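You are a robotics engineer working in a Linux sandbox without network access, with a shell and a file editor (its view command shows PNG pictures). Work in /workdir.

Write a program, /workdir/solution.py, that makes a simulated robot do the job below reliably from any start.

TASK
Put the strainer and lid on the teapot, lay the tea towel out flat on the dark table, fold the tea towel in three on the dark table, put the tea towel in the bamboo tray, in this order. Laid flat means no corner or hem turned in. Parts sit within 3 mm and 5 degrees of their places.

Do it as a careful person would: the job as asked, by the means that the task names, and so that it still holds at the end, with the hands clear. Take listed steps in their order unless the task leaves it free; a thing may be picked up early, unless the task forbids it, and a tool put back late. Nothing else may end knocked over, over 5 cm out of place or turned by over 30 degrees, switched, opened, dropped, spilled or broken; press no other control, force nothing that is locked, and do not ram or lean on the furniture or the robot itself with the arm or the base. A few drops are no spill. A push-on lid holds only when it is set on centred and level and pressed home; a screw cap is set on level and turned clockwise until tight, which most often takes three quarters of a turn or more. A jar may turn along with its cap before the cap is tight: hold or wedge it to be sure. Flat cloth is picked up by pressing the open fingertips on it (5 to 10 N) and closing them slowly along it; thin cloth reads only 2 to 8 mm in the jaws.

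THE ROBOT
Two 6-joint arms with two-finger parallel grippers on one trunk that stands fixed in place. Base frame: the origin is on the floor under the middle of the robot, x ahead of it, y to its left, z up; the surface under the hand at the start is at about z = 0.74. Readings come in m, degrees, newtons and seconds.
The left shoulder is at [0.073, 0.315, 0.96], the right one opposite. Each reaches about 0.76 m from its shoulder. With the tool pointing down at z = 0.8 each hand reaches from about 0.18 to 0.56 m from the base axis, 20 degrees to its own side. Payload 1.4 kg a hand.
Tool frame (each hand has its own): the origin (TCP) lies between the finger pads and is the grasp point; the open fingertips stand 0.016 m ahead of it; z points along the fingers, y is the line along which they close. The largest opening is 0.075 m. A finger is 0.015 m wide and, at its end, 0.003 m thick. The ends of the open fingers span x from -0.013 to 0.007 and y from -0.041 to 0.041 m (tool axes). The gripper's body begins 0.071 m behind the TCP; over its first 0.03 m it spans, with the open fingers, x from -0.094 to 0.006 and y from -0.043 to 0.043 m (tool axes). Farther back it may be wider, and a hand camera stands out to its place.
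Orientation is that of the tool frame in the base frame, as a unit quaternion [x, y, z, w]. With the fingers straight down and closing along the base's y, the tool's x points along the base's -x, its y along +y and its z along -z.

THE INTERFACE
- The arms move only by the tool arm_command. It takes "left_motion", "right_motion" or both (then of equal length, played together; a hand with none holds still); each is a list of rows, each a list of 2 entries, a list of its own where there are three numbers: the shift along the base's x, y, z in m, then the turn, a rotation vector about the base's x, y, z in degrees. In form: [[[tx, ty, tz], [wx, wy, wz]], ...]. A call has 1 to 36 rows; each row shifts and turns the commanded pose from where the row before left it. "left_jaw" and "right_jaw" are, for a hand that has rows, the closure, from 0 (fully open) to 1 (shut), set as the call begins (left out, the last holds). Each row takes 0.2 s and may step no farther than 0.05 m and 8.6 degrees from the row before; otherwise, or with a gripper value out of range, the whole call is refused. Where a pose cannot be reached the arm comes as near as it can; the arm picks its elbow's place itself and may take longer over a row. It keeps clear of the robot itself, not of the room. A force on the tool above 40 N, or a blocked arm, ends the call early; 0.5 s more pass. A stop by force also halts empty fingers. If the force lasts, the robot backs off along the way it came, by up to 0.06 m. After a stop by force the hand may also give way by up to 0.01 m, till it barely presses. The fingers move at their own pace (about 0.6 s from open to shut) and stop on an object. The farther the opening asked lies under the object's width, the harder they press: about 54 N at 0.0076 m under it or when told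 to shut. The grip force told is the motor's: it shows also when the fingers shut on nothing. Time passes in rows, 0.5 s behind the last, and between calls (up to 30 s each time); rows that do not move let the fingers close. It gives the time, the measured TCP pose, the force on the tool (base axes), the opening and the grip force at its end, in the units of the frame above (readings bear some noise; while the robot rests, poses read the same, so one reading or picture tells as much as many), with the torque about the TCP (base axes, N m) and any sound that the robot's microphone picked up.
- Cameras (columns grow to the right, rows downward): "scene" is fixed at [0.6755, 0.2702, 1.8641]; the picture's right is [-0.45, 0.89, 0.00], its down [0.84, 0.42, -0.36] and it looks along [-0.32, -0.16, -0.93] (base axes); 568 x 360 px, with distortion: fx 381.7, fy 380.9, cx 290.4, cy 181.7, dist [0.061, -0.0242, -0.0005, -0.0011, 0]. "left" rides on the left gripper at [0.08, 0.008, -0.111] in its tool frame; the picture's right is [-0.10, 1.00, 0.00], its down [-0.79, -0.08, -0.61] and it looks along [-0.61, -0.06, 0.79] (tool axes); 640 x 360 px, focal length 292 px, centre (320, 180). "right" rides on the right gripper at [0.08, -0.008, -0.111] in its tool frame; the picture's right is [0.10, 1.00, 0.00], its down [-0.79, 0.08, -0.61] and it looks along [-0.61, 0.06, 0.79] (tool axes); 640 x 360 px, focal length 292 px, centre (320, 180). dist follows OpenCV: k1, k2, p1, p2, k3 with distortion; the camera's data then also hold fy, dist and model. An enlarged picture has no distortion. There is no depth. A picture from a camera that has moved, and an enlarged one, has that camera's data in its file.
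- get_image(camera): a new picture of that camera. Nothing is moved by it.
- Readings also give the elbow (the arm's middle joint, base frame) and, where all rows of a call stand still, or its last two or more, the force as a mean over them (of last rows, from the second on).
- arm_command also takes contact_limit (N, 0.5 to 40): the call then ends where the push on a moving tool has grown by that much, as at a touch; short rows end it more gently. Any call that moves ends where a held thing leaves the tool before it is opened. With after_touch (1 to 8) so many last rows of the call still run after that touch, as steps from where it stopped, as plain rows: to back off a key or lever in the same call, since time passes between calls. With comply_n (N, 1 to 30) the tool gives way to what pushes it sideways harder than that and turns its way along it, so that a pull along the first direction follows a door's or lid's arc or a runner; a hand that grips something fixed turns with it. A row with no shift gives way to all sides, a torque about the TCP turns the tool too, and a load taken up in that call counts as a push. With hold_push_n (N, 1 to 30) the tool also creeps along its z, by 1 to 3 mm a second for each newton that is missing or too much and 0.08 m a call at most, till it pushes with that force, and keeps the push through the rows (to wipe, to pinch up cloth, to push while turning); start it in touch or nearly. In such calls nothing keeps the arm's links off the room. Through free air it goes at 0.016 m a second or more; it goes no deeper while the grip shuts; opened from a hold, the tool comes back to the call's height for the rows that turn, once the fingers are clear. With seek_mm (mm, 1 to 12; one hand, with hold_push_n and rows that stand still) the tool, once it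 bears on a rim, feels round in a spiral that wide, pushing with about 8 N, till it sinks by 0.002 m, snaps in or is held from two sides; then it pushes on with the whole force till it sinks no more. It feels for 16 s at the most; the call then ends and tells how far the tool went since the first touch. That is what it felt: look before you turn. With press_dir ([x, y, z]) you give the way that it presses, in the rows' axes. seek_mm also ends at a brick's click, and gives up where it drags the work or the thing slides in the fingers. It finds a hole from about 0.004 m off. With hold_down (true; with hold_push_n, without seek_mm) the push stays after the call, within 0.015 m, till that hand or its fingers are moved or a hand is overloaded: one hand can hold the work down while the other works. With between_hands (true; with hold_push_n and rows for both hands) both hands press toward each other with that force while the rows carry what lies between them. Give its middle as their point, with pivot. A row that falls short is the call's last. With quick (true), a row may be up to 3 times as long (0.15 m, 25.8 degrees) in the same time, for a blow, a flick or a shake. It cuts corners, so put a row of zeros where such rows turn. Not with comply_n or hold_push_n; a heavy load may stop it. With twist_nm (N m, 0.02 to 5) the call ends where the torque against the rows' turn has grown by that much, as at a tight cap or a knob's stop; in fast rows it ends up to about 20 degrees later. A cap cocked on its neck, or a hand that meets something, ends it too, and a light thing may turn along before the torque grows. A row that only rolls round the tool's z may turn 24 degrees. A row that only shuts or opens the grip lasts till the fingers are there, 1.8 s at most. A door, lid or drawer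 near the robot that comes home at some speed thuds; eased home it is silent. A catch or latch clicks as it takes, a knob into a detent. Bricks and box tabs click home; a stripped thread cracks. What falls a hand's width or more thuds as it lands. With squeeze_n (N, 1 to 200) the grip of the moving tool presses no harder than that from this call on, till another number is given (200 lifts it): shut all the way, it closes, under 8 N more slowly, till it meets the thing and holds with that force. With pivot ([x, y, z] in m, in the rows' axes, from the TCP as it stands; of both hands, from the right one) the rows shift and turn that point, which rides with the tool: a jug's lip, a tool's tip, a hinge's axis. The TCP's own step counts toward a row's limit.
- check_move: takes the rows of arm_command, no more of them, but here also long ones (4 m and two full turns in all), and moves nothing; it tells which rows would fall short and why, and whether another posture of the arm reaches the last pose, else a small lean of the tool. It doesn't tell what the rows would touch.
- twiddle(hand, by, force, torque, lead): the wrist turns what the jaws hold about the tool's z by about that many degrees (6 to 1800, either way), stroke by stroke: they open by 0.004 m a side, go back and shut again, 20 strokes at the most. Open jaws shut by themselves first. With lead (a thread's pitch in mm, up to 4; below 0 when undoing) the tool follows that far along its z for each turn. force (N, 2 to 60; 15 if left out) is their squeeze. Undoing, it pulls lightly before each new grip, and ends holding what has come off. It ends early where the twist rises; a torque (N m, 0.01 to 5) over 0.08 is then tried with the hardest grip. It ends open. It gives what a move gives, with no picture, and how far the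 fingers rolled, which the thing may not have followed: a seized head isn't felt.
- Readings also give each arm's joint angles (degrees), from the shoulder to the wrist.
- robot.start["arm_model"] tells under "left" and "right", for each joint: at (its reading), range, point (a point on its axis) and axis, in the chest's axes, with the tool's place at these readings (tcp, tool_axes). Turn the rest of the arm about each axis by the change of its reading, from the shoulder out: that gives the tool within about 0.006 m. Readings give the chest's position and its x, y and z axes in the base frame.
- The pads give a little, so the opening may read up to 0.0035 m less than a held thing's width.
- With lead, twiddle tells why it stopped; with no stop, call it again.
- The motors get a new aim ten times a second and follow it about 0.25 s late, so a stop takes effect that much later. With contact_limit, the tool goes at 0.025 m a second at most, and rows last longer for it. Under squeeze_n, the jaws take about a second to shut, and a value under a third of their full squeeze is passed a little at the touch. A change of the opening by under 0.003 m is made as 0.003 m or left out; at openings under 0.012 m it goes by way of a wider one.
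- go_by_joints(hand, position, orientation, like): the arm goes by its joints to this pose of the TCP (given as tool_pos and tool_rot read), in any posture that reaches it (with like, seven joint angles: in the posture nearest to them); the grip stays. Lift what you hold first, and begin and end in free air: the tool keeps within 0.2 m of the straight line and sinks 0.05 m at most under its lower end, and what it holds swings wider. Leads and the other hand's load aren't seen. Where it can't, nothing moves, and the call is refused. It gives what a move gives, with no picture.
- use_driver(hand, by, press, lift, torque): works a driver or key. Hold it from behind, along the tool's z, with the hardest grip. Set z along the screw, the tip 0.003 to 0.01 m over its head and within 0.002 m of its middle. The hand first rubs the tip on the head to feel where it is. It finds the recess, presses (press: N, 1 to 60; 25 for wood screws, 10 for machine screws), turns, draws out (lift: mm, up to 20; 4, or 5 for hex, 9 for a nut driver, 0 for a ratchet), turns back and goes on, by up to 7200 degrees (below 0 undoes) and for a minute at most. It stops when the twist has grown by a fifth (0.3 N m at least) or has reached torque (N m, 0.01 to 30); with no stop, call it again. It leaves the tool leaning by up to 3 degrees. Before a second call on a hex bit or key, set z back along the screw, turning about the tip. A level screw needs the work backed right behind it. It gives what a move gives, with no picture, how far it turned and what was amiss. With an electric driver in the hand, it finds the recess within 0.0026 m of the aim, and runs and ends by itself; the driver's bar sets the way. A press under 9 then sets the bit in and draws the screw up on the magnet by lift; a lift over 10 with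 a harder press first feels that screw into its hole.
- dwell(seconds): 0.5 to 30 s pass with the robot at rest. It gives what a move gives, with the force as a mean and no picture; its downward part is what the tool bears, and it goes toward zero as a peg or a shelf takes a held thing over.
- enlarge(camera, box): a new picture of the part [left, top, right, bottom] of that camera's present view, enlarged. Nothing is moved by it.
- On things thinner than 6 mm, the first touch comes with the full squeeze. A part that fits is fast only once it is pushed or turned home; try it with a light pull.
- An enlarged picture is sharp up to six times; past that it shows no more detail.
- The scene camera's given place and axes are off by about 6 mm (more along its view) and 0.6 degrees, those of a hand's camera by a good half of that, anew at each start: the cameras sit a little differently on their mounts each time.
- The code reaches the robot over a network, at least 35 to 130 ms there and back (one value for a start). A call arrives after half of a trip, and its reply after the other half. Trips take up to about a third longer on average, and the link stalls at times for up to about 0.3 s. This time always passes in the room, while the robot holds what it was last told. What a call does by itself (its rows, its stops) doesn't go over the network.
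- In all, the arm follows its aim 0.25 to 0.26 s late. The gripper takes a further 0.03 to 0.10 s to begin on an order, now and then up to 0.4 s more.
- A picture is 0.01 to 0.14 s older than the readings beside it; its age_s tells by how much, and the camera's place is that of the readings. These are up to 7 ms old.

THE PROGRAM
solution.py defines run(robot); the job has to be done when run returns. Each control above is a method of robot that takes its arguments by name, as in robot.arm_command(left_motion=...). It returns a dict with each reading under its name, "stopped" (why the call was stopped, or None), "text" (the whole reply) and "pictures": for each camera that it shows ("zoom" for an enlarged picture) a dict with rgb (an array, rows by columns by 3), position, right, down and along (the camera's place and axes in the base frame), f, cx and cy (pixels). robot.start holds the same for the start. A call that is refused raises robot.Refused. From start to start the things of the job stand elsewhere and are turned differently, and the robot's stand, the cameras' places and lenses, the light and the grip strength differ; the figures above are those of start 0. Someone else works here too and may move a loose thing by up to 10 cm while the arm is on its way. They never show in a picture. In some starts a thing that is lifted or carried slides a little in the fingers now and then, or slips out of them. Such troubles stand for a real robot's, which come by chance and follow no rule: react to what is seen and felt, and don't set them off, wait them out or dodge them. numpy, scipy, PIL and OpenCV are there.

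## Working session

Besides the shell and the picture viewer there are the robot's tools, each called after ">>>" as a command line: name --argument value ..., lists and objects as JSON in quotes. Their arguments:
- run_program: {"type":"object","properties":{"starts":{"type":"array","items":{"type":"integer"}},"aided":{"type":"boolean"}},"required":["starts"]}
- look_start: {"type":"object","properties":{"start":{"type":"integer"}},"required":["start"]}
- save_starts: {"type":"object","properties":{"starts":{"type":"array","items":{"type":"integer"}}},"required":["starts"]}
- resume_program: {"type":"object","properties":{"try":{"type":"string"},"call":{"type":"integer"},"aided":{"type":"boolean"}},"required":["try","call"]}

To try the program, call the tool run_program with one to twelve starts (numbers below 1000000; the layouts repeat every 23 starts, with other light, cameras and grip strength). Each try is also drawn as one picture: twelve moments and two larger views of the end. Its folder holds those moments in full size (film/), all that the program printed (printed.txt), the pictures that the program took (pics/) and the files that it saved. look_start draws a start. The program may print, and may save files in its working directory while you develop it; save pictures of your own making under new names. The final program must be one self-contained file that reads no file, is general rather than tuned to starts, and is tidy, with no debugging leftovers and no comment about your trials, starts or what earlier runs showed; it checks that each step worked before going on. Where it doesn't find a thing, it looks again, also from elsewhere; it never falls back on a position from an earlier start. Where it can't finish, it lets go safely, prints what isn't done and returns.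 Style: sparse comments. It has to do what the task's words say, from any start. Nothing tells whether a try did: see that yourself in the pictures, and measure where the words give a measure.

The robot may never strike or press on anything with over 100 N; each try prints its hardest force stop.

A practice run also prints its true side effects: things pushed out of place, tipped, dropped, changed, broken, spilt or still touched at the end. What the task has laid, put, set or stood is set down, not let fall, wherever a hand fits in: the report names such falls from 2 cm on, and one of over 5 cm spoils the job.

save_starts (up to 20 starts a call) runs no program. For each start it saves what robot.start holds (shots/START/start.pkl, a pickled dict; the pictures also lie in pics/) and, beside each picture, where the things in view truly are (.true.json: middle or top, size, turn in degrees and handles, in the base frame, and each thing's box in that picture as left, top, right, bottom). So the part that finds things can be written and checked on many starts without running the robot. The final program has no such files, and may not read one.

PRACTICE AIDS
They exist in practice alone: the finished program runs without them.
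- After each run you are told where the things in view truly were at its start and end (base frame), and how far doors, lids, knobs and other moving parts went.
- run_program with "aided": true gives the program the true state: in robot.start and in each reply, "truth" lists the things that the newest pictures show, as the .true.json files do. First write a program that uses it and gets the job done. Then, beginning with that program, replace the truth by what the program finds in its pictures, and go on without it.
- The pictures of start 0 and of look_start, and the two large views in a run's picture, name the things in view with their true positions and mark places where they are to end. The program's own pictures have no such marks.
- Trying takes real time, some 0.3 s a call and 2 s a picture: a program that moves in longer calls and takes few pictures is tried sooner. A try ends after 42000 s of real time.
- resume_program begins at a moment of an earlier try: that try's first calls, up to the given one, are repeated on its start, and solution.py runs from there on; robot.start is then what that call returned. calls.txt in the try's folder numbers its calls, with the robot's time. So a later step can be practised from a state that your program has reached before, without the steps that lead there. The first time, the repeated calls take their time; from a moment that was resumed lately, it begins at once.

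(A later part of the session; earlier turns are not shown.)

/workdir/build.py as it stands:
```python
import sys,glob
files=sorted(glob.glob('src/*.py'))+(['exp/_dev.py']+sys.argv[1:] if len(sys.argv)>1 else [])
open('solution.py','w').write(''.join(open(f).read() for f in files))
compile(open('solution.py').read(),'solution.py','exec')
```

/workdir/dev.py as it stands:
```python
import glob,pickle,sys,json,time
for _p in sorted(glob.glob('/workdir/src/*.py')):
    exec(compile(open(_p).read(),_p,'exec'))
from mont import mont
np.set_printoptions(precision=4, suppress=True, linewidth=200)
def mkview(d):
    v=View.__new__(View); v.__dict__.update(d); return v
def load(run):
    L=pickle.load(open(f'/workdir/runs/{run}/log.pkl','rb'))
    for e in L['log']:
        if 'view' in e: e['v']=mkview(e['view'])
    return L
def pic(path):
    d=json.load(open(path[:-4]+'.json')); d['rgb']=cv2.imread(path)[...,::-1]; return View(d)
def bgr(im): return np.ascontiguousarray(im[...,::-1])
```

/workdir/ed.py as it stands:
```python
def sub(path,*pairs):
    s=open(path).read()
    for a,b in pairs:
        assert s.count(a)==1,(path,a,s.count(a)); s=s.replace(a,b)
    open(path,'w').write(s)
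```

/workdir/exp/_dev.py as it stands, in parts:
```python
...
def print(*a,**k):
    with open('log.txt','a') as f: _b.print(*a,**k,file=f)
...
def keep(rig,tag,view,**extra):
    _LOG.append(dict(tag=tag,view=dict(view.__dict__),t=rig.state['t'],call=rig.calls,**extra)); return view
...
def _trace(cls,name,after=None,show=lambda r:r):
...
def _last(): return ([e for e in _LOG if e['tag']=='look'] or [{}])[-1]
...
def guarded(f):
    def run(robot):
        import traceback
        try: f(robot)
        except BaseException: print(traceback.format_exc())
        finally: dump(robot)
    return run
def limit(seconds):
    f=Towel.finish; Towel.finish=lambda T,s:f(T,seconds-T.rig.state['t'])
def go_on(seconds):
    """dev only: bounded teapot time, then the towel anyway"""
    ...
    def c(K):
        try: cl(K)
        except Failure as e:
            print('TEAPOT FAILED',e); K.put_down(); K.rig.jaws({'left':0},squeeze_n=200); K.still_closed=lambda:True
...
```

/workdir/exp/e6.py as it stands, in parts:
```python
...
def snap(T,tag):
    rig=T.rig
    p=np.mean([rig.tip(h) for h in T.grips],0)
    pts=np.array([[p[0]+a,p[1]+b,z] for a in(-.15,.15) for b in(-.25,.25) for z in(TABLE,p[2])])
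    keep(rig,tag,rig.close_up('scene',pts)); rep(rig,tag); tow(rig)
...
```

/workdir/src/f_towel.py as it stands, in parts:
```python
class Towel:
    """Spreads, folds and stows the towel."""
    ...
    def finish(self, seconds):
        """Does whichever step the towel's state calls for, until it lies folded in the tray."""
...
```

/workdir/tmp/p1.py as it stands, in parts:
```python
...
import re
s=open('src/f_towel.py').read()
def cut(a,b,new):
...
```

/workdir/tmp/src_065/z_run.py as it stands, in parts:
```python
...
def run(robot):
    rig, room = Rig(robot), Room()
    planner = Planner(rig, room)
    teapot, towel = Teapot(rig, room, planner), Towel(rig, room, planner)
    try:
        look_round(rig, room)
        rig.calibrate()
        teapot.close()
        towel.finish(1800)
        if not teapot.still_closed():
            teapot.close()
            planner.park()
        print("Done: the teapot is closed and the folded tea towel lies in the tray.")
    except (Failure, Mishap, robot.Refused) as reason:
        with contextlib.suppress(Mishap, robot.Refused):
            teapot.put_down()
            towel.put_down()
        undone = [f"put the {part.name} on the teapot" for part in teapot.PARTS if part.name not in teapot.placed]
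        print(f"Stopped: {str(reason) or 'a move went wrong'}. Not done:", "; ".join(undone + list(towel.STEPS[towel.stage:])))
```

```bash
cd /workdir; cat src/e_shape.py; python3 build.py; python3 -m pyflakes solution.py 2>&1 | head; grep -n "snap\|variant\|print(" solution.py; grep -n "^\s*#" solution.py
```

```text
Corner = collections.namedtuple("Corner", "tip inward trust flat layer", defaults=[0])


class Shape:
    """The towel as seen from above: its outline, and the corners that stick out."""

    WIDTH, PERIOD, STRIPE = 0.291, 0.0424, 0.0175

    def __init__(self, view, grid):
        self.grid = grid
        points = grid.points(TABLE + 0.003)
        colours = Colours(view.rgb, 0.6)
        blue = view.sample(morph(colours.blue, cv2.MORPH_OPEN, 1).astype(np.float32), points) > 0.5
        near = cv2.distanceTransform((~blue).astype(np.uint8), cv2.DIST_L2, 5) * grid.cell < 0.017
        pale = view.sample(white_or_blue(colours).astype(np.float32), points) > 0.5
        parts = blobs(morph(morph(near & pale, cv2.MORPH_OPEN, 1), cv2.MORPH_CLOSE, 2))
        self.mask = ndimage.binary_fill_holes(parts[0]) if parts else np.zeros(grid.shape, bool)
        self.area = self.mask.sum() * grid.cell ** 2
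        if not parts:
            return
        warm = view.sample(colours.warm, points)
        white, dark = np.percentile(warm[self.mask], [88, 6])
        self.dye = np.clip((white - warm) / (white - dark), 0, 1).astype(np.float32)
        contour = cv2.findContours(self.mask.astype(np.uint8), cv2.RETR_EXTERNAL, cv2.CHAIN_APPROX_NONE)[0][0]
        self.outline = grid.place(contour[:, 0, ::-1])
        self.hull = self.outline[cv2.convexHull(self.outline.astype(np.float32), returnPoints=False)[:, 0]]
        self.cells = grid.place(np.argwhere(self.mask))
        self.middle = self.cells.mean(0)

    def about(self, point, radius):
        return self.cells[norm(self.cells - point) < radius]

    def weave(self, t):
        return np.clip(0.5 + (self.STRIPE / 2 - abs(t % self.PERIOD - self.PERIOD / 2)) / 0.004, 0, 1) / 2

    def likeness(self, tip, inward):
        """How well a free corner of the woven pattern fits near a tip (0 to 1), with its place and bisector."""
        ab = Grid([-0.0051, -0.0051], [0.035, 0.035], 0.0026).points()[..., :2].reshape(-1, 2) + 0.0012
        inside = ab.min(1) > 0
        dye = self.weave(ab).sum(1)
        weight = np.exp(-norm(ab) / 0.02)
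        cover = blur(self.mask, 0.7)

        def misfit(v):
            hems = heading(v[..., 2:4]) * v[..., 4:6, None]
            p = v[..., None, :2] / 1000 + ab @ hems
            seen = self.grid.read(cover, p)
            wrong = np.where(inside, seen * (2 * (self.grid.read(self.dye, p) - dye)) ** 2 + (1 - seen) ** 2, seen ** 2)
            warp = ((v[..., 3] - v[..., 2] - 90) / 130) ** 2 + 0.5 * ((v[..., 4:6] - 1) ** 2).sum(-1)
            return np.minimum(wrong, 1) @ weight / weight.sum() + warp

        best = np.r_[tip * 1000, bearing(inward) - 45, bearing(inward) + 45, 1, 1]
        spread = np.array([3, 3, 18, 18, 0.08, 0.08])
        draw = np.random.default_rng(0)
        for _ in range(9):
            trials = best + draw.normal(size=(150, 6)) * spread
            elite = trials[np.argsort(misfit(trials))[:12]]
            best, spread = elite.mean(0), 0.5 * elite.std(0) + 0.45 * spread
        return 1 - float(misfit(best)), best[:2] / 1000, heading(best[2:4].mean())

    def share(self, radius):
        """For each point of the outline, the part of a disc about it that is cloth."""
        kernel = disc(int(radius / self.grid.cell)).astype(np.float32)
        return self.grid.read(cv2.filter2D(self.mask.astype(np.float32), -1, kernel / kernel.sum()), self.outline)

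    def corners(self):
        """Points that stick out, each with the way into the cloth and the chance that it is a true corner."""
        wide, close = self.share(0.016), self.share(0.006)
        found = []
        for k in np.argsort(wide):
            tip = self.outline[k]
            around = norm(self.outline - tip) < 0.008
            if wide[k] > 0.43 or wide[k] > wide[around].min() or any(norm(tip - c.tip) < 0.016 for c in found):
                continue
            inward = unit(self.about(tip, 0.03).mean(0) - tip)
            like, place, bisector = self.likeness(tip, inward)
            like -= 0.6 * max(0, close[around].min() - 0.36)
            white = 1 - np.clip(2 * self.grid.read(self.dye, self.about(tip, 0.008)).mean(), 0, 1)
            narrow = np.clip((0.3 - len(self.about(tip, 0.04)) * self.grid.cell ** 2 / (np.pi * 0.04 ** 2)) / 0.15, 0, 1)
            trust = max(np.clip((like - 0.78) / 0.18, 0, 1), 0.1 + (0.2 + 0.45 * white) * narrow)
            found.append(Corner(place, bisector, trust, True) if like > 0.9 else Corner(tip, inward, trust, False))
        return found and self.layered(found)

    def hemmed(self, a, b):
        """Whether one straight hem runs between two corners, of which at least one lies flat."""
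        gaps = norm(np.linspace(a.tip, b.tip, 20)[:, None] - self.outline[::2]).min(1)
        along = unit(b.tip - a.tip)
        square = all(abs(abs(c.inward @ along) - 0.7) < 0.2 for c in (a, b) if c.flat)
        return (a.flat or b.flat) and square and gaps.max() < 0.015

    def behind(self, left, right):
        """How far each cell lies on the robot's side of the line between two hands' corners."""
        return (self.cells - left.tip) @ left_of(unit(left.tip - right.tip))

    def threads(self, along, within=True):
        """The weave on top as a complex number: four times its angle from a line, and how orderly it is."""
        inside = within & morph(self.mask, cv2.MORPH_ERODE, 4)
        slope = np.tensordot([1, 1j], np.gradient(blur(self.dye, 1.5)), 1)[inside] / complex(*along)
        return (slope ** 4 / (abs(slope) ** 2 + 1e-9)).sum() / ((abs(slope) ** 2).sum() + 1e-9)

    def twist(self, a, b):
        """How far the weave on top, well inside a short hem, is turned from that hem; 180 is the most."""
        along = unit(b.tip - a.tip)
        probe = a.tip + 0.2 * along + 0.17 * left_of(along) * np.sign(left_of(along) @ (self.middle - a.tip))
        return abs(np.angle(self.threads(along, norm(self.grid.points()[..., :2] - probe) < 0.04), deg=True))

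    def layered(self, corners):
        """The corners as they are judged together; on cloth folded from corner to corner, the other two get their layer."""
        ends = max(itertools.product(corners, repeat=2), key=lambda pair: norm(pair[0].tip - pair[1].tip))
        span, across = norm(ends[0].tip - ends[1].tip), left_of(unit(ends[0].tip - ends[1].tip))
        across = across * np.sign(across @ (self.middle - ends[0].tip))
        overhang = ((self.cells - ends[0].tip) @ across < -0.04).sum() * self.grid.cell ** 2
        if span < 0.4 or not 0.048 < self.area < 0.095 or overhang > 0.004:
            return [c._replace(trust=max(c.trust, 0.8)) if any(norm(c.tip - d.tip) > 0.44 for d in corners) else c for c in corners]
        found, peaks = [], {}
        for c in corners:
            near, far = sorted(ends, key=lambda end: norm(c.tip - end.tip))
            gap, height = norm(c.tip - near.tip), (c.tip - near.tip) @ across
            if gap < 0.05:
                found.append(c._replace(trust=max(c.trust, 0.3 if gap else np.interp(span, [0.4, 0.46], [0.5, 0.95]))))
            elif c.flat or height > 0.13 and norm(c.tip - far.tip) > 0.34:
                peak = c._replace(trust=max(c.trust, np.interp(height, [0.13, 0.21], [0.2, 0.8])))
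                peaks.setdefault(near is ends[0], []).append((peak, self.twist(near, peak)))
        peaks = [max(side, key=lambda peak: peak[0].trust) for side in peaks.values()]
        limit = np.mean([twist for _, twist in peaks]) if len(peaks) == 2 and min(c.trust for c, _ in peaks) > 0.5 else 42
        return found + [c._replace(layer=1 if twist < limit else -1) for c, twist in peaks]

    def top_side(self, left, right):
        """Seen from a fold between two corners: 1 if the upper layer's short hem is, or will be, on the left, -1 on the right, else 0."""
        behind = self.behind(left, right)
        if min(behind.max(), -behind.min()) > 0.13:
            far = self.cells[behind.argmin()]
            return int(np.sign(norm(far - right.tip) - norm(far - left.tip)))
        side = left_of(self.middle - (left.tip + right.tip) / 2)
        return int(np.sign(sum(c.trust * c.layer * np.sign(side @ (c.tip - self.middle)) for c in self.corners)))

    def extreme(self, direction):
        return self.hull[np.argmax(self.hull @ direction)]

    def ends(self, axis):
        """The left and the right corner at the end to which the axis points."""
        return {h: self.extreme(axis + SIDE[h] * left_of(axis) * np.sign(axis[0])) for h in HANDS}

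    def far_hem(self, axis):
        """The middle of the hem to which the axis points and the way along it; the left arm may hide its left end."""
        left, right = self.ends(axis).values()
        if abs(norm(left - right) - self.WIDTH) < 0.015:
            return (left + right) / 2, unit(left - right)
        ring = self.outline[abs(norm(self.outline - right) - 0.7 * norm(left - right)) < 0.003]
        across = unit(max(ring, key=axis.dot) - right)
        return right + self.WIDTH / 2 * across, across

    def near_corners(self):
        axis = self.box()[1]
        return {h: Corner(tip, unit(axis - SIDE[h] * left_of(axis)), 1, True) for h, tip in self.ends(-axis).items()}

    def frame(self):
        """The corners of the tightest rectangle, each with the way inward."""
        middle, axis, length, width = self.box()
        sides = [(a * axis, b * left_of(axis)) for a in (1, -1) for b in (1, -1)]
        return [(middle + (a * length + b * width) / 2, -unit(a + b)) for a, b in sides]

    def box_corners(self):
        return [Corner(self.outline[norm(self.outline - p).argmin()], inward, 0.6, False) for p, inward in self.frame()]

    def flat(self):
        """Whether the cloth has its full size and its pale border all round, with no dark square at a turned-in edge."""
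        _, _, length, width = self.box()
        full = max(0.114, 0.965 * cv2.contourArea(self.hull.astype(np.float32)))
        if self.area < full or not (0.4 < length < 0.445 and 0.28 < width < 0.325):
            return False
        dark = (self.dye > 0.8) & self.mask & ~morph(self.mask, cv2.MORPH_ERODE, 5)
        if cv2.boxFilter(dark.astype(np.float32), -1, (25, 25), normalize=False).max() > 5:
            return False
        return all(norm(self.outline - p).min() < 0.022 or any(c.flat and norm(c.tip - p) < 0.035 for c in self.corners)
                   for p, _ in self.frame())

    def box(self):
        """The tightest rectangle round the cloth: middle, long axis, length and width."""
        middle, size, angle = cv2.minAreaRect(self.hull.astype(np.float32))
        axis = heading(angle if size[0] > size[1] else angle + 90)
        return np.array(middle), axis * np.sign(axis[0]), max(size), min(size)
python3.13: No module named pyflakes
1974:        self.snap('pinched')
2007:        self.snap('hung')
2056:        print("Done: the teapot is closed and the folded tea towel lies in the tray.")
2062:        print(f"Stopped: {str(reason) or 'a move went wrong'}. Not done:", "; ".join(undone + list(towel.STEPS[towel.stage:])))
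1159:# The heights: of a part's first edge over the table and over its seat's, of that over the pot's, and of the fingertips over the part's.
1371:        # Where no good swing is to be had, the part is only moved to lie across the arm, at an easy distance.
1494:    # Ways to pinch: how far in, the angle between the fingers' line and the way in, and the closure to begin with.
1497:    # The worth of a hem of cloth folded from corner to corner: by whether it is a short one, and by its layer.
1970:        # Nearly upright, the finger stays on the table as the jaws shut, so the lowest layer can't get away.
```

```bash
cd /workdir; python3 - <<'EOF'
from ed import sub
sub('src/f_towel.py',("        self.snap('pinched')\n",""),("        self.snap('hung')\n",""))
sub('src/z_run.py',("towel.finish(1800)","towel.finish(3000)"))
EOF
cat > exp/e31.py <<'EOF'
limit(2400); go_on(260)
for _n in ('lay_end','lay_peaks','scoop','nudge'): _trace(Towel,_n)
_lp=Towel.lay_peaks
def _klp(T,span,top): print('    TOP',top); return _lp(T,span,top)
Towel.lay_peaks=_klp
_wid=widened
def widened(v,o,s):
    w=_wid(v,o,s); keep(_RIG[0],'peek',o); e=_last(); e['cut']=e['view']; e['view']=dict(w.__dict__); print('    PEEK'); return w
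_stow=Towel.stow
def _kstow(T,shape):
    rig=T.rig; j,c=rig.jaws,rig.call
    def jaws(cl,**k):
        r=j(cl,**k)
        if cl.get('right')==1: T.grips={'right':None}; T.snap('pinched')
        return r
    def call(name,**a):
        r=c(name,**a)
        if name=='dwell': T.snap('hung')
        return r
    rig.jaws,rig.call=jaws,call
    try: return _stow(T,shape)
    finally: del rig.jaws,rig.call
Towel.stow=_kstow
run=guarded(_run)
EOF
python3 build.py exp/e31.py; cat t108.py | head -40; cat t34.py | head -50
```

```text
# dry run of fold / nudge / scoop / stow on logged views
from t12 import *
src=open('solution.py').read().replace("with open('log.txt','a') as f: _b.print(*a,**k,file=f)","_b.print(*a,**k)").replace("'log.pkl'","'tmp/log.pkl'").replace("'moves.txt'","'tmp/moves.txt'")
g={}; exec(compile(src,'solution.py','exec'),g)
run=sys.argv[1]; D=load(run); st=pickle.load(open(f'shots/{int(run[9:])%23}/start.pkl','rb')); start.update(st); start['stopped']=None; start['text']=''; start.pop('truth',0)
class F2(Fake):
    class Refused(Exception): pass
    def arm_command(s,**a):
        import io,contextlib
        o=io.StringIO()
        with contextlib.redirect_stdout(o): r=Fake.arm_command(s,**a)
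        for l in o.getvalue().splitlines():
            if float(l.split()[-1])<2: print('   !!',l)
        for h in HANDS: r[h+'_gripper_width']=.004; r[h+'_gripper_force']=50
        r['t']=r['t']+.2*len(a.get('left_motion') or a['right_motion'])+.6
        return r
f=F2(); f.arms={h:Arm(start['arm_model'][h],np.array(start['chest position'])) for h in HANDS}
g['Rig'].learn=lambda *a,**k:None; pic_=g['Rig'].picture
def pc(rig,c,b=None):
    l=dict(rig.latest); v=pic_(rig,c,b); rig.latest=l; return v
g['Rig'].picture=pc
L=[e for e in D['log'] if e['tag'] in('look','held')]; seq=[int(x) for x in sys.argv[2:]]
rig=g['Rig'](f); room=g['Room'](); room.__dict__.update(L[0]['room']); T=g['Towel'](rig,room,g['Planner'](rig,room))
def look(T):
    e=L[seq.pop(0)]; v=e['v']; c=v.point(np.array(v.rgb.shape[1::-1])/2,TABLE)[:2]; s=g['Shape'](v,Grid(c-.35,c+.35,.001)); print('LOOK',e['tag'],round(s.area,3),'stage',T.stage); return s
g['Towel'].look=look; T.finish(900); print('stage',T.stage)
# dry run of the whole program with faked fits and logged towel views
from t12 import *
import os
src=open('solution.py').read().replace("with open('log.txt','a') as f: _b.print(*a,**k,file=f)","_b.print(*a,**k)").replace("'log.pkl'","'tmp/log.pkl'").replace("'moves.txt'","'tmp/moves.txt'")
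g={}; exec(compile(src,'solution.py','exec'),g)
st=pickle.load(open(f'shots/{sys.argv[1]}/start.pkl','rb')); start.update(st); start['stopped']=None; start['text']=''; start.pop('truth',0)
class F2(Fake):
    class Refused(Exception): pass
    def arm_command(s,**a):
        import io,contextlib
        o=io.StringIO()
        with contextlib.redirect_stdout(o): r=Fake.arm_command(s,**a)
        for l in o.getvalue().splitlines():
            if float(l.split()[-1])<2: print('   !!',l)
        for h in HANDS:
            if h+'_jaw' in a: r[h+'_gripper_width']=max(.075*(1-a[h+'_jaw']),.008); r[h+'_gripper_force']=50
        r['t']=r['t']+.2*len(a.get('left_motion') or a['right_motion'])+.6
        return r
f=F2(); f.arms={h:Arm(start['arm_model'][h],np.array(start['chest position'])) for h in HANDS}
g['Rig'].learn=lambda *a,**k:None
def ff(s,v,m,a=UP,*b,**k):
    if s in(g['POT'],g['FLANGE'],g['BELLY'],g['LID'],g['STRAINER']): return g['Fit'](1,m,a)
g['Round'].find=ff
g['Round'].poses=lambda s,v,gs,*a:[g['Fit'](1,*gs[np.random.randint(len(gs))*int(os.environ.get('FALL',0))])]
g['Round'].cover=lambda s,v,f:np.ones(v.rgb.shape[:2],bool)
if os.environ.get('FALL'): g['Room'].parts=property(lambda s:{},lambda s,v:None)
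g['Teapot'].holds=lambda s,p:True; g['Rig'].width=lambda s,h:.008 if np.random.rand()<.8 or sys._getframe(1).f_code.co_name!='pinch' else 0
if len(sys.argv)>2: g['Teapot'].place=lambda s,p:s.room.lift(p.name)
pic_=g['Rig'].picture
def pc(rig,c,b=None):
    l=dict(rig.latest); v=pic_(rig,c,b); rig.latest=l; return v
g['Rig'].picture=pc
seq=[('010_start9',i) for i in (0,2,4,6,8,11)]+[('011_start9',i) for i in (17,24)]+[('015_start9',1),('015_start9',9),('015_start9',15),('016_start9',6),('016_start9',13)]
if len(sys.argv)>2:
    seq=[('011_start9',24),('015_start9',1),('016_start9',6),('016_start9',13),('016_start9',13)]
    g['Shape'].flat=lambda s:s.area>.12; g['Towel'].lies_ready=lambda T,s:True; g['Towel'].folded=lambda T,s,*a:s.area<.045; g['Towel'].stowed=lambda T,s:len(seq)<2
def look(T):
    r,i=seq.pop(0); v=load(r)['log'][i]['v']; t=time.time(); s=g['Shape'](v,Grid([.15,-.65],[.85,.35],.001)); fl=s.flat()
    print('LOOK',r,i,round(s.area,3),np.round(s.box()[2:],3),fl,T.folded(s),T.stowed(s),'cpu',round(time.process_time())); g['_LOG'].append(dict(tag='look')); return s
g['Towel'].look=look
g['run'](f)
```

```bash
cd /workdir; timeout 500 python3 t34.py 9 x 2>&1 | tail -25 | cut -c1-200
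```

```text
LOOK 011_start9 24 0.122 [0.428 0.305] True False False cpu 2
    SHUT l z=0.728 F=-0 lean=10 open=8 w=8.0 (15, 90, 0.5, True)
    SHUT r z=0.727 F=-0 lean=12 open=8 w=8.0 (15, 90, 0.5, True)
LOOK 015_start9 1 0.11 [0.414 0.334] False False False cpu 3
   fold -> True t 29.80000000000001
LOOK 016_start9 6 0.031 [0.312 0.104] False True False cpu 3
    SHUT r z=0.720 F=-0 lean=9 open=8 w=8.0 (15, 90, 0.5, True)
[pinched] t=44.600000000000016  | r: [ 0.353 -0.103  0.72 ] F=[-0. -1. -0.] w=8.0
   scoop -> False t 48.60000000000003
   stow -> None t 48.60000000000003
LOOK 016_start9 13 0.043 [0.334 0.183] False True True cpu 4
   survey -> None t 52.00000000000003
     {'lid': array([0.3689, 0.2403, 0.775 ])} [0.5573 0.3404]
   locate MISHAP t 52.00000000000003
   !! left 4 [0.171 0.642 0.986] [-0. -0. -1.] margin 1.3
   !! right 4 [ 0.171 -0.642  0.986] [-0. -0. -1.] margin 1.4
   survey -> None t 53.40000000000003
     {'lid': array([0.3689, 0.2403, 0.775 ])} [0.5573 0.3404]
   locate MISHAP t 53.40000000000003
   survey -> None t 55.800000000000026
     {'lid': array([0.3689, 0.2403, 0.775 ])} [0.5573 0.3404]
   locate MISHAP t 55.800000000000026
   still_closed -> False t 55.800000000000026
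Done: the teapot is closed and the folded tea towel lies in the tray.
```

>>> run_program --starts '[434,435,429,418,415,417,425,420,421,426,431,436]' --aided true

```text
start 434: the program ran to its end; ended at 338 s after 231 calls; force stops 0; side effects: none; picture: runs/070_start434/film.png
truly, at the start (base frame, m): teapot middle [0.388, 0.026, 0.778], turned 160.0 degrees; tea strainer middle [0.521, 0.212, 0.77], turned -148.0 degrees; teapot lid middle [0.302, 0.284, 0.757], turned -72.0 degrees; tea towel middle [0.383, -0.236, 0.763], its own corners [[0.35, -0.123, 0.741], [0.316, -0.198, 0.741], [0.47, -0.331, 0.741], [0.35, -0.278, 0.768]], 18% lying open; dark table top [0.485, -0.15, 0.74], turned -90.0 degrees; towel tray top [0.41, -0.51, 0.746], turned -90.0 degrees; bamboo tray middle [0.41, -0.51, 0.751], turned -90.0 degrees
truly, at the end (base frame, m): teapot middle [0.388, 0.026, 0.778], turned 160.0 degrees; tea strainer middle [0.388, 0.026, 0.796], turned -172.0 degrees; teapot lid middle [0.388, 0.026, 0.836], turned -130.0 degrees; tea towel middle [0.409, -0.508, 0.751], its own corners [[0.565, -0.571, 0.747], [0.27, -0.565, 0.747], [0.26, -0.453, 0.747], [0.543, -0.455, 0.766]], 33% lying open; dark table top [0.485, -0.15, 0.74], turned -90.0 degrees; towel tray top [0.41, -0.51, 0.746], turned -90.0 degrees; bamboo tray middle [0.41, -0.51, 0.751], turned -90.0 degrees

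start 435: the program ran to its end; ended at 1102 s after 626 calls; force stops 0; side effects: none; picture: runs/070_start435/film.png
truly, at the start (base frame, m): teapot middle [0.468, 0.095, 0.778], turned -16.0 degrees; tea strainer middle [0.414, 0.454, 0.77], turned 95.0 degrees; teapot lid middle [0.401, 0.255, 0.757], turned 0.0 degrees; tea towel middle [0.509, -0.153, 0.761], its own corners [[0.428, -0.064, 0.741], [0.457, -0.166, 0.741], [0.625, -0.223, 0.741], [0.499, -0.21, 0.789]], 21% lying open; dark table top [0.585, -0.1, 0.74], turned -90.0 degrees; towel tray top [0.51, -0.46, 0.746], turned -90.0 degrees; bamboo tray middle [0.51, -0.46, 0.751], turned -90.0 degrees
truly, at the end (base frame, m): teapot middle [0.468, 0.095, 0.778], turned -16.0 degrees; tea strainer middle [0.469, 0.095, 0.796], turned 46.0 degrees; teapot lid middle [0.469, 0.095, 0.836], turned -20.0 degrees; tea towel middle [0.533, -0.467, 0.755], its own corners [[0.43, -0.535, 0.747], [0.66, -0.491, 0.747], [0.666, -0.409, 0.752], [0.375, -0.427, 0.752]], 33% lying open; dark table top [0.585, -0.1, 0.74], turned -90.0 degrees; towel tray top [0.513, -0.463, 0.746], turned -90.0 degrees; bamboo tray middle [0.513, -0.463, 0.751], turned -90.0 degrees

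start 429: the program ran to its end; ended at 532 s after 356 calls; force stops 0; side effects: none; picture: runs/070_start429/film.png
truly, at the start (base frame, m): teapot middle [0.602, 0.08, 0.778], turned -109.0 degrees; tea strainer middle [0.311, 0.132, 0.77], turned 75.0 degrees; teapot lid middle [0.32, 0.002, 0.757], turned -153.0 degrees; tea towel middle [0.434, -0.233, 0.76], its own corners [[0.439, -0.114, 0.741], [0.392, -0.198, 0.741], [0.461, -0.378, 0.741], [0.444, -0.258, 0.781]], 18% lying open; dark table top [0.535, -0.15, 0.74], turned -90.0 degrees; towel tray top [0.46, -0.51, 0.746], turned -90.0 degrees; bamboo tray middle [0.46, -0.51, 0.751], turned -90.0 degrees
truly, at the end (base frame, m): teapot middle [0.602, 0.08, 0.778], turned -109.0 degrees; tea strainer middle [0.602, 0.079, 0.796], turned 106.0 degrees; teapot lid middle [0.6, 0.079, 0.836], turned -122.0 degrees; tea towel middle [0.473, -0.506, 0.75], its own corners [[0.616, -0.448, 0.752], [0.325, -0.459, 0.76], [0.324, -0.579, 0.749], [0.62, -0.574, 0.747]], 36% lying open; dark table top [0.535, -0.15, 0.74], turned -90.0 degrees; towel tray top [0.46, -0.51, 0.746], turned -90.0 degrees; bamboo tray middle [0.46, -0.51, 0.751], turned -90.0 degrees

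start 418: the program ran to its end; ended at 2418 s after 1233 calls; force stops 0; side effects: none; picture: runs/070_start418/film.png
truly, at the start (base frame, m): teapot middle [0.627, 0.152, 0.778], turned -147.0 degrees; tea strainer middle [0.264, 0.209, 0.77], turned -7.0 degrees; teapot lid middle [0.258, 0.448, 0.757], turned 89.0 degrees; tea towel middle [0.482, -0.056, 0.765], its own corners [[0.423, 0.041, 0.741], [0.407, -0.034, 0.741], [0.576, -0.152, 0.741], [0.44, -0.115, 0.756]], 18% lying open; dark table top [0.485, 0.0, 0.74], turned -90.0 degrees; towel tray top [0.41, -0.36, 0.746], turned -90.0 degrees; bamboo tray middle [0.41, -0.36, 0.751], turned -90.0 degrees
truly, at the end (base frame, m): teapot middle [0.627, 0.152, 0.778], turned -147.0 degrees; tea strainer middle [0.627, 0.15, 0.796], turned 89.0 degrees; teapot lid middle [0.626, 0.151, 0.836], turned -46.0 degrees; tea towel middle [0.373, 0.058, 0.746], its own corners [[0.501, -0.091, 0.741], [0.475, 0.152, 0.759], [0.297, 0.175, 0.766], [0.28, -0.069, 0.741]], 48% lying open; dark table top [0.485, 0.0, 0.74], turned -90.0 degrees; towel tray top [0.411, -0.36, 0.746], turned -90.0 degrees; bamboo tray middle [0.411, -0.36, 0.751], turned -90.0 degrees

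start 415: the program ran to its end; ended at 528 s after 323 calls; force stops 0; side effects: none; picture: runs/070_start415/film.png
truly, at the start (base frame, m): teapot middle [0.631, 0.135, 0.778], turned -13.0 degrees; tea strainer middle [0.478, 0.173, 0.77], turned -76.0 degrees; teapot lid middle [0.316, 0.149, 0.757], turned -171.0 degrees; tea towel middle [0.547, -0.109, 0.762], its own corners [[0.523, 0.007, 0.741], [0.498, -0.094, 0.741], [0.626, -0.219, 0.741], [0.519, -0.168, 0.767]], 17% lying open; dark table top [0.535, -0.1, 0.74], turned -90.0 degrees; towel tray top [0.46, -0.46, 0.746], turned -90.0 degrees; bamboo tray middle [0.46, -0.46, 0.751], turned -90.0 degrees
truly, at the end (base frame, m): teapot middle [0.631, 0.135, 0.778], turned -13.0 degrees; tea strainer middle [0.632, 0.135, 0.796], turned -75.0 degrees; teapot lid middle [0.631, 0.135, 0.836], turned -140.0 degrees; tea towel middle [0.469, -0.45, 0.751], its own corners [[0.613, -0.455, 0.753], [0.326, -0.508, 0.747], [0.331, -0.384, 0.758], [0.617, -0.399, 0.756]], 34% lying open; dark table top [0.535, -0.1, 0.74], turned -90.0 degrees; towel tray top [0.46, -0.46, 0.746], turned -90.0 degrees; bamboo tray middle [0.46, -0.46, 0.751], turned -90.0 degrees

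start 417: the program ran to its end; ended at 551 s after 325 calls; force stops 0; side effects: none; picture: runs/070_start417/film.png
truly, at the start (base frame, m): teapot middle [0.515, 0.146, 0.778], turned 26.0 degrees; tea strainer middle [0.33, 0.282, 0.77], turned -81.0 degrees; teapot lid middle [0.29, 0.1, 0.757], turned -6.0 degrees; tea towel middle [0.441, -0.167, 0.76], its own corners [[0.389, -0.057, 0.741], [0.378, -0.156, 0.741], [0.543, -0.269, 0.741], [0.427, -0.234, 0.755]], 18% lying open; dark table top [0.485, -0.1, 0.74], turned -90.0 degrees; towel tray top [0.41, -0.46, 0.746], turned -90.0 degrees; bamboo tray middle [0.41, -0.46, 0.751], turned -90.0 degrees
truly, at the end (base frame, m): teapot middle [0.515, 0.146, 0.778], turned 26.0 degrees; tea strainer middle [0.515, 0.147, 0.796], turned -95.0 degrees; teapot lid middle [0.516, 0.147, 0.836], turned 14.0 degrees; tea towel middle [0.408, -0.443, 0.751], its own corners [[0.258, -0.388, 0.75], [0.547, -0.38, 0.747], [0.553, -0.514, 0.747], [0.266, -0.484, 0.747]], 32% lying open; dark table top [0.485, -0.1, 0.74], turned -90.0 degrees; towel tray top [0.41, -0.46, 0.746], turned -90.0 degrees; bamboo tray middle [0.41, -0.46, 0.751], turned -90.0 degrees

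start 425: the program ran to its end; ended at 347 s after 211 calls; force stops 0; side effects: none; picture: runs/070_start425/film.png
truly, at the start (base frame, m): teapot middle [0.397, 0.25, 0.778], turned 3.0 degrees; tea strainer middle [0.293, 0.459, 0.77], turned -3.0 degrees; teapot lid middle [0.384, 0.39, 0.757], turned -17.0 degrees; tea towel middle [0.471, 0.049, 0.76], its own corners [[0.47, 0.169, 0.741], [0.424, 0.092, 0.741], [0.519, -0.093, 0.741], [0.471, 0.025, 0.784]], 18% lying open; dark table top [0.535, 0.05, 0.74], turned -90.0 degrees; towel tray top [0.46, -0.31, 0.746], turned -90.0 degrees; bamboo tray middle [0.46, -0.31, 0.751], turned -90.0 degrees
truly, at the end (base frame, m): teapot middle [0.397, 0.25, 0.778], turned 3.0 degrees; tea strainer middle [0.399, 0.25, 0.796], turned -43.0 degrees; teapot lid middle [0.398, 0.25, 0.836], turned -37.0 degrees; tea towel middle [0.494, -0.299, 0.754], its own corners [[0.392, -0.369, 0.752], [0.646, -0.266, 0.765], [0.624, -0.236, 0.75], [0.338, -0.252, 0.747]], 32% lying open; dark table top [0.535, 0.05, 0.74], turned -90.0 degrees; towel tray top [0.46, -0.31, 0.746], turned -90.0 degrees; bamboo tray middle [0.46, -0.31, 0.751], turned -90.0 degrees

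start 420: the program ran to its end; ended at 426 s after 269 calls; force stops 0; side effects: none; picture: runs/070_start420/film.png
truly, at the start (base frame, m): teapot middle [0.551, 0.25, 0.778], turned -115.0 degrees; tea strainer middle [0.41, 0.204, 0.77], turned -121.0 degrees; teapot lid middle [0.278, 0.028, 0.757], turned -2.0 degrees; tea towel middle [0.39, -0.185, 0.761], its own corners [[0.338, -0.085, 0.741], [0.353, -0.181, 0.741], [0.499, -0.245, 0.741], [0.372, -0.233, 0.783]], 18% lying open; dark table top [0.485, -0.1, 0.74], turned -90.0 degrees; towel tray top [0.41, -0.46, 0.746], turned -90.0 degrees
truly, at the end (base frame, m): teapot middle [0.551, 0.25, 0.778], turned -115.0 degrees; tea strainer middle [0.551, 0.249, 0.796], turned -115.0 degrees; teapot lid middle [0.551, 0.249, 0.836], turned 43.0 degrees; tea towel middle [0.402, -0.451, 0.751], its own corners [[0.257, -0.383, 0.754], [0.542, -0.382, 0.752], [0.551, -0.496, 0.75], [0.271, -0.481, 0.747]], 33% lying open; dark table top [0.485, -0.1, 0.74], turned -90.0 degrees; towel tray top [0.41, -0.46, 0.746], turned -90.0 degrees; bamboo tray middle [0.41, -0.46, 0.751], turned -90.0 degrees

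start 421: the program ran to its end; ended at 331 s after 209 calls; force stops 0; side effects: none; picture: runs/070_start421/film.png
truly, at the start (base frame, m): teapot middle [0.58, 0.322, 0.778], turned -98.0 degrees; tea strainer middle [0.404, 0.474, 0.77], turned 50.0 degrees; teapot lid middle [0.349, 0.188, 0.757], turned 42.0 degrees; tea towel middle [0.478, -0.124, 0.762], its own corners [[0.418, -0.014, 0.741], [0.454, -0.118, 0.741], [0.582, -0.204, 0.741], [0.447, -0.163, 0.783]], 20% lying open; dark table top [0.585, -0.05, 0.74], turned -90.0 degrees; towel tray top [0.51, -0.41, 0.746], turned -90.0 degrees
truly, at the end (base frame, m): teapot middle [0.58, 0.322, 0.778], turned -98.0 degrees; tea strainer middle [0.58, 0.321, 0.796], turned 25.0 degrees; teapot lid middle [0.581, 0.321, 0.836], turned 66.0 degrees; tea towel middle [0.522, -0.414, 0.75], its own corners [[0.38, -0.339, 0.759], [0.672, -0.361, 0.754], [0.662, -0.485, 0.747], [0.372, -0.457, 0.747]], 34% lying open; dark table top [0.585, -0.05, 0.74], turned -90.0 degrees; towel tray top [0.51, -0.41, 0.746], turned -90.0 degrees; bamboo tray middle [0.51, -0.41, 0.751], turned -90.0 degrees

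start 426: the program ran to its end; ended at 315 s after 222 calls; force stops 0; side effects: none; picture: runs/070_start426/film.png
truly, at the start (base frame, m): teapot middle [0.49, 0.407, 0.778], turned 12.0 degrees; tea strainer middle [0.342, 0.326, 0.77], turned -11.0 degrees; teapot lid middle [0.372, 0.233, 0.757], turned -165.0 degrees; tea towel middle [0.615, 0.039, 0.761], its own corners [[0.574, 0.143, 0.741], [0.556, 0.051, 0.741], [0.708, -0.053, 0.743], [0.584, -0.029, 0.764]], 19% lying open; dark table top [0.585, 0.05, 0.74], turned -90.0 degrees; towel tray top [0.51, -0.31, 0.746], turned -90.0 degrees; bamboo tray middle [0.51, -0.31, 0.751], turned -90.0 degrees
truly, at the end (base frame, m): teapot middle [0.49, 0.407, 0.778], turned 12.0 degrees; tea strainer middle [0.491, 0.407, 0.796], turned -1.0 degrees; teapot lid middle [0.49, 0.407, 0.836], turned -175.0 degrees; tea towel middle [0.498, -0.292, 0.752], its own corners [[0.639, -0.368, 0.747], [0.362, -0.337, 0.747], [0.363, -0.234, 0.775], [0.65, -0.25, 0.75]], 32% lying open; dark table top [0.585, 0.05, 0.74], turned -90.0 degrees; towel tray top [0.51, -0.31, 0.746], turned -90.0 degrees

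start 431: the program ran to its end; ended at 323 s after 223 calls; force stops 0; side effects: none; picture: runs/070_start431/film.png
truly, at the start (base frame, m): teapot middle [0.545, 0.22, 0.778], turned -47.0 degrees; tea strainer middle [0.376, 0.296, 0.77], turned 120.0 degrees; teapot lid middle [0.362, 0.073, 0.757], turned -111.0 degrees; tea towel middle [0.465, -0.115, 0.76], its own corners [[0.465, -0.004, 0.741], [0.42, -0.078, 0.741], [0.516, -0.252, 0.741], [0.501, -0.137, 0.785]], 18% lying open; dark table top [0.585, -0.1, 0.74], turned -90.0 degrees; towel tray top [0.51, -0.46, 0.746], turned -90.0 degrees; bamboo tray middle [0.51, -0.46, 0.751], turned -90.0 degrees
truly, at the end (base frame, m): teapot middle [0.545, 0.22, 0.778], turned -47.0 degrees; tea strainer middle [0.546, 0.221, 0.796], turned 110.0 degrees; teapot lid middle [0.546, 0.221, 0.836], turned -81.0 degrees; tea towel middle [0.525, -0.463, 0.75], its own corners [[0.669, -0.525, 0.747], [0.388, -0.522, 0.747], [0.395, -0.403, 0.777], [0.676, -0.404, 0.75]], 34% lying open; dark table top [0.585, -0.1, 0.74], turned -90.0 degrees; towel tray top [0.51, -0.46, 0.746], turned -90.0 degrees; bamboo tray middle [0.51, -0.46, 0.751], turned -90.0 degrees

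start 436: the program ran to its end; ended at 1029 s after 580 calls; force stops 0; side effects: none; picture: runs/070_start436/film.png
truly, at the start (base frame, m): teapot middle [0.57, 0.304, 0.778], turned -54.0 degrees; tea strainer middle [0.363, 0.346, 0.77], turned -140.0 degrees; teapot lid middle [0.374, 0.251, 0.757], turned -64.0 degrees; tea towel middle [0.517, -0.042, 0.76], its own corners [[0.442, 0.055, 0.741], [0.454, -0.038, 0.741], [0.624, -0.134, 0.741], [0.526, -0.094, 0.771]], 19% lying open; dark table top [0.585, -0.05, 0.74], turned -90.0 degrees; towel tray top [0.51, -0.41, 0.746], turned -90.0 degrees; bamboo tray middle [0.51, -0.41, 0.751], turned -90.0 degrees
truly, at the end (base frame, m): teapot middle [0.57, 0.304, 0.778], turned -54.0 degrees; tea strainer middle [0.569, 0.303, 0.796], turned -136.0 degrees; teapot lid middle [0.57, 0.303, 0.836], turned -55.0 degrees; tea towel middle [0.525, -0.407, 0.751], its own corners [[0.652, -0.483, 0.747], [0.385, -0.435, 0.756], [0.392, -0.322, 0.769], [0.676, -0.374, 0.765]], 34% lying open; dark table top [0.585, -0.05, 0.74], turned -90.0 degrees; towel tray top [0.512, -0.411, 0.746], turned -90.0 degrees; bamboo tray middle [0.512, -0.411, 0.751], turned -90.0 degrees
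```

```bash
cd /workdir; python3 t100.py 070 | cut -c1-900; cat t110.py | head -30
```

```text
415 20 t 48 D 63 A 103 S 67 S 49 L 75 D 68 A 106 S 67 A [10]119F FOLD [11]40 xSTOW [12]40 xSTOW [13]40 xSTOW [14]40 xSTOW [15]40 xSTOW [16]40 sSTOW [17]43 - | t 526 DONE
417 [0]21 t 51 D 62 A 107 t 45 D 65 ! 71 D 65 D 68 S 64 A [10]121F FOLD [11]40 xSTOW [12]37 sSTOW [13]40 - | t 550 DONE
418 22 t 61 D 69 D 56 A [4]113 S 57 A [6]116 t 58 D 65 L 88 D 67 S 64 A [12]117 S 55 S 43 t 34 L 49 S 46 t 53 D 62 D 54 D 63 L 50 D 66 S 66 A [25]117 t 47 D 62 L 106 D 65 S 49 t 57 D 61 A 82 t 56 L 101 D 59 A 90 t 61 D 62 L 88 D 60 S 46 t 50 D 56 D 58 S 62 t 37 D 59 A 104 S 58 S [51]34 t 50 D 65 D 59 A 80 t 59 t 49 S 35 t 40 L 77 D 52 S!! | t 2387 
420 21 t 43 L 93 S 57 L [4]119Fn S?t! 55 D 70 A [7]121F FOLD [8]44 sSTOW [9]42 - | t 425 DONE
421 [0]24 t 41 L [2]112n - [3]112n S 61 A [5]122F FOLD [6]41 sSTOW [7]42 - | t 329 DONE
425 [0]21 t 39 D 68 D 65 D 70 A [5]121F FOLD [6]44 sSTOW [7]39 - | t 346 DONE
426 23 t 46 D 65 A [3]121F FOLD [4]42 xSTOW [5]40 xSTOW [6]40 xSTOW [7]40 NSTOW [8]41 sSTOW [9]39 - | t 314 DONE
429 [0]22 t 47 D 46 t 44 D 48 L 94 D 69 A 100 S 71 A [9]121F FOLD [10]44 xSTOW [11]43 xSTOW [12]43 sSTOW [13]43 - | t 531 DONE
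431 [0]22 t 51 D 76 A [3]123F FOLD [4]42 xSTOW [5]40 xSTOW [6]41 sSTOW [7]43 - | t 321 DONE
434 [0]21 t 64 D 71 A [3]125F FOLD [4]45 NSTOW [5]46 xSTOW [6]45 xSTOW [7]44 sSTOW [8]41 - | t 336 DONE
435 [0]24 t 51 D 68 A [3]120F FOLD [4]40 NSTOW [5]40 sSTOW 52 t 41 D 66 A [9]121F FOLD [10]122 - [11]120F FOLD [12]42 xSTOW [13]40 sSTOW [14]39 t 47 D 68 A [17]114 S 69 A [19]120F FOLD [20]40 sSTOW 50 t 34 D 43 - 42 t 43 D 63 A [27]117 S 65 A [29]120F FOLD [30]40 sSTOW [31]40 - | t 1101 DONE
436 [0]23 t 48 L 54 D 42 t 45 t 48 D 59 D 59 L [8]111n S 63 A [10]126F FOLD?! [11]120 ! [12]114n t 48 t 51 ! 51 S 42 D 59 D 74 D 67 A [20]123 S 71 S 70 S 66 A [24]124F FOLD [25]44 xSTOW [26]43 sSTOW [27]42 - | t 1028 DONE
# scene views: strip before, pinched, hung, result for accepted scoops
from dev import *
import glob
rows=[]
for run in sorted(sum((glob.glob(f'runs/{r}_start*') for r in sys.argv[1].split(',')),[])):
    if len(sys.argv)>2 and run.split('start')[1] not in sys.argv[2:]: continue
    L=load(run[5:])['log']
    for i,e in enumerate(L):
        if e['tag']=='~hung':
            before=[x for x in L[:i] if x['tag']=='look'][-1]; pin=[x for x in L[:i] if x['tag']=='~pinched'][-1]; hp=[x for x in L[:i] if x['tag']=='handpinched'][-1]
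            after=([x for x in L[i:] if x['tag']=='look'] or [before])[0]
            ims=[cv2.resize(np.ascontiguousarray(bgr(x['v'].rgb)),(384,240),interpolation=cv2.INTER_AREA) for x in (before,pin,hp,e,after)]
            cv2.putText(ims[0],run[-3:],(3,16),0,0.6,(0,255,255),2); rows.append(np.hstack(ims))
cv2.imwrite('tmp/m.png',np.vstack(rows))
```

```bash
cd /workdir; for d in runs/070_*; do echo $d $(grep -h "^\[pinched\]" $d/log.txt | sed 's/.*w=//' | tr '\n' ' '); done; python3 t110.py 070 435 425 426 434 415 436; python3 -c "
import cv2; im=cv2.imread('tmp/m.png'); print(im.shape); cv2.imwrite('tmp/m.png',cv2.resize(im,None,fx=.8,fy=.8,interpolation=cv2.INTER_AREA))"
```

```text
runs/070_start415 5.3
runs/070_start417 6.5 5.0
runs/070_start418
runs/070_start420 4.4
runs/070_start421 5.2
runs/070_start425 3.8
runs/070_start426 7.5 8.1 7.7 8.1
runs/070_start429 11.0 11.4 3.8
runs/070_start431 3.4 3.0 3.5
runs/070_start434 2.9 7.2 4.9
runs/070_start435 4.1 8.4 4.9 4.3 4.6
runs/070_start436 6.7 6.1
(2160, 1920, 3)
```

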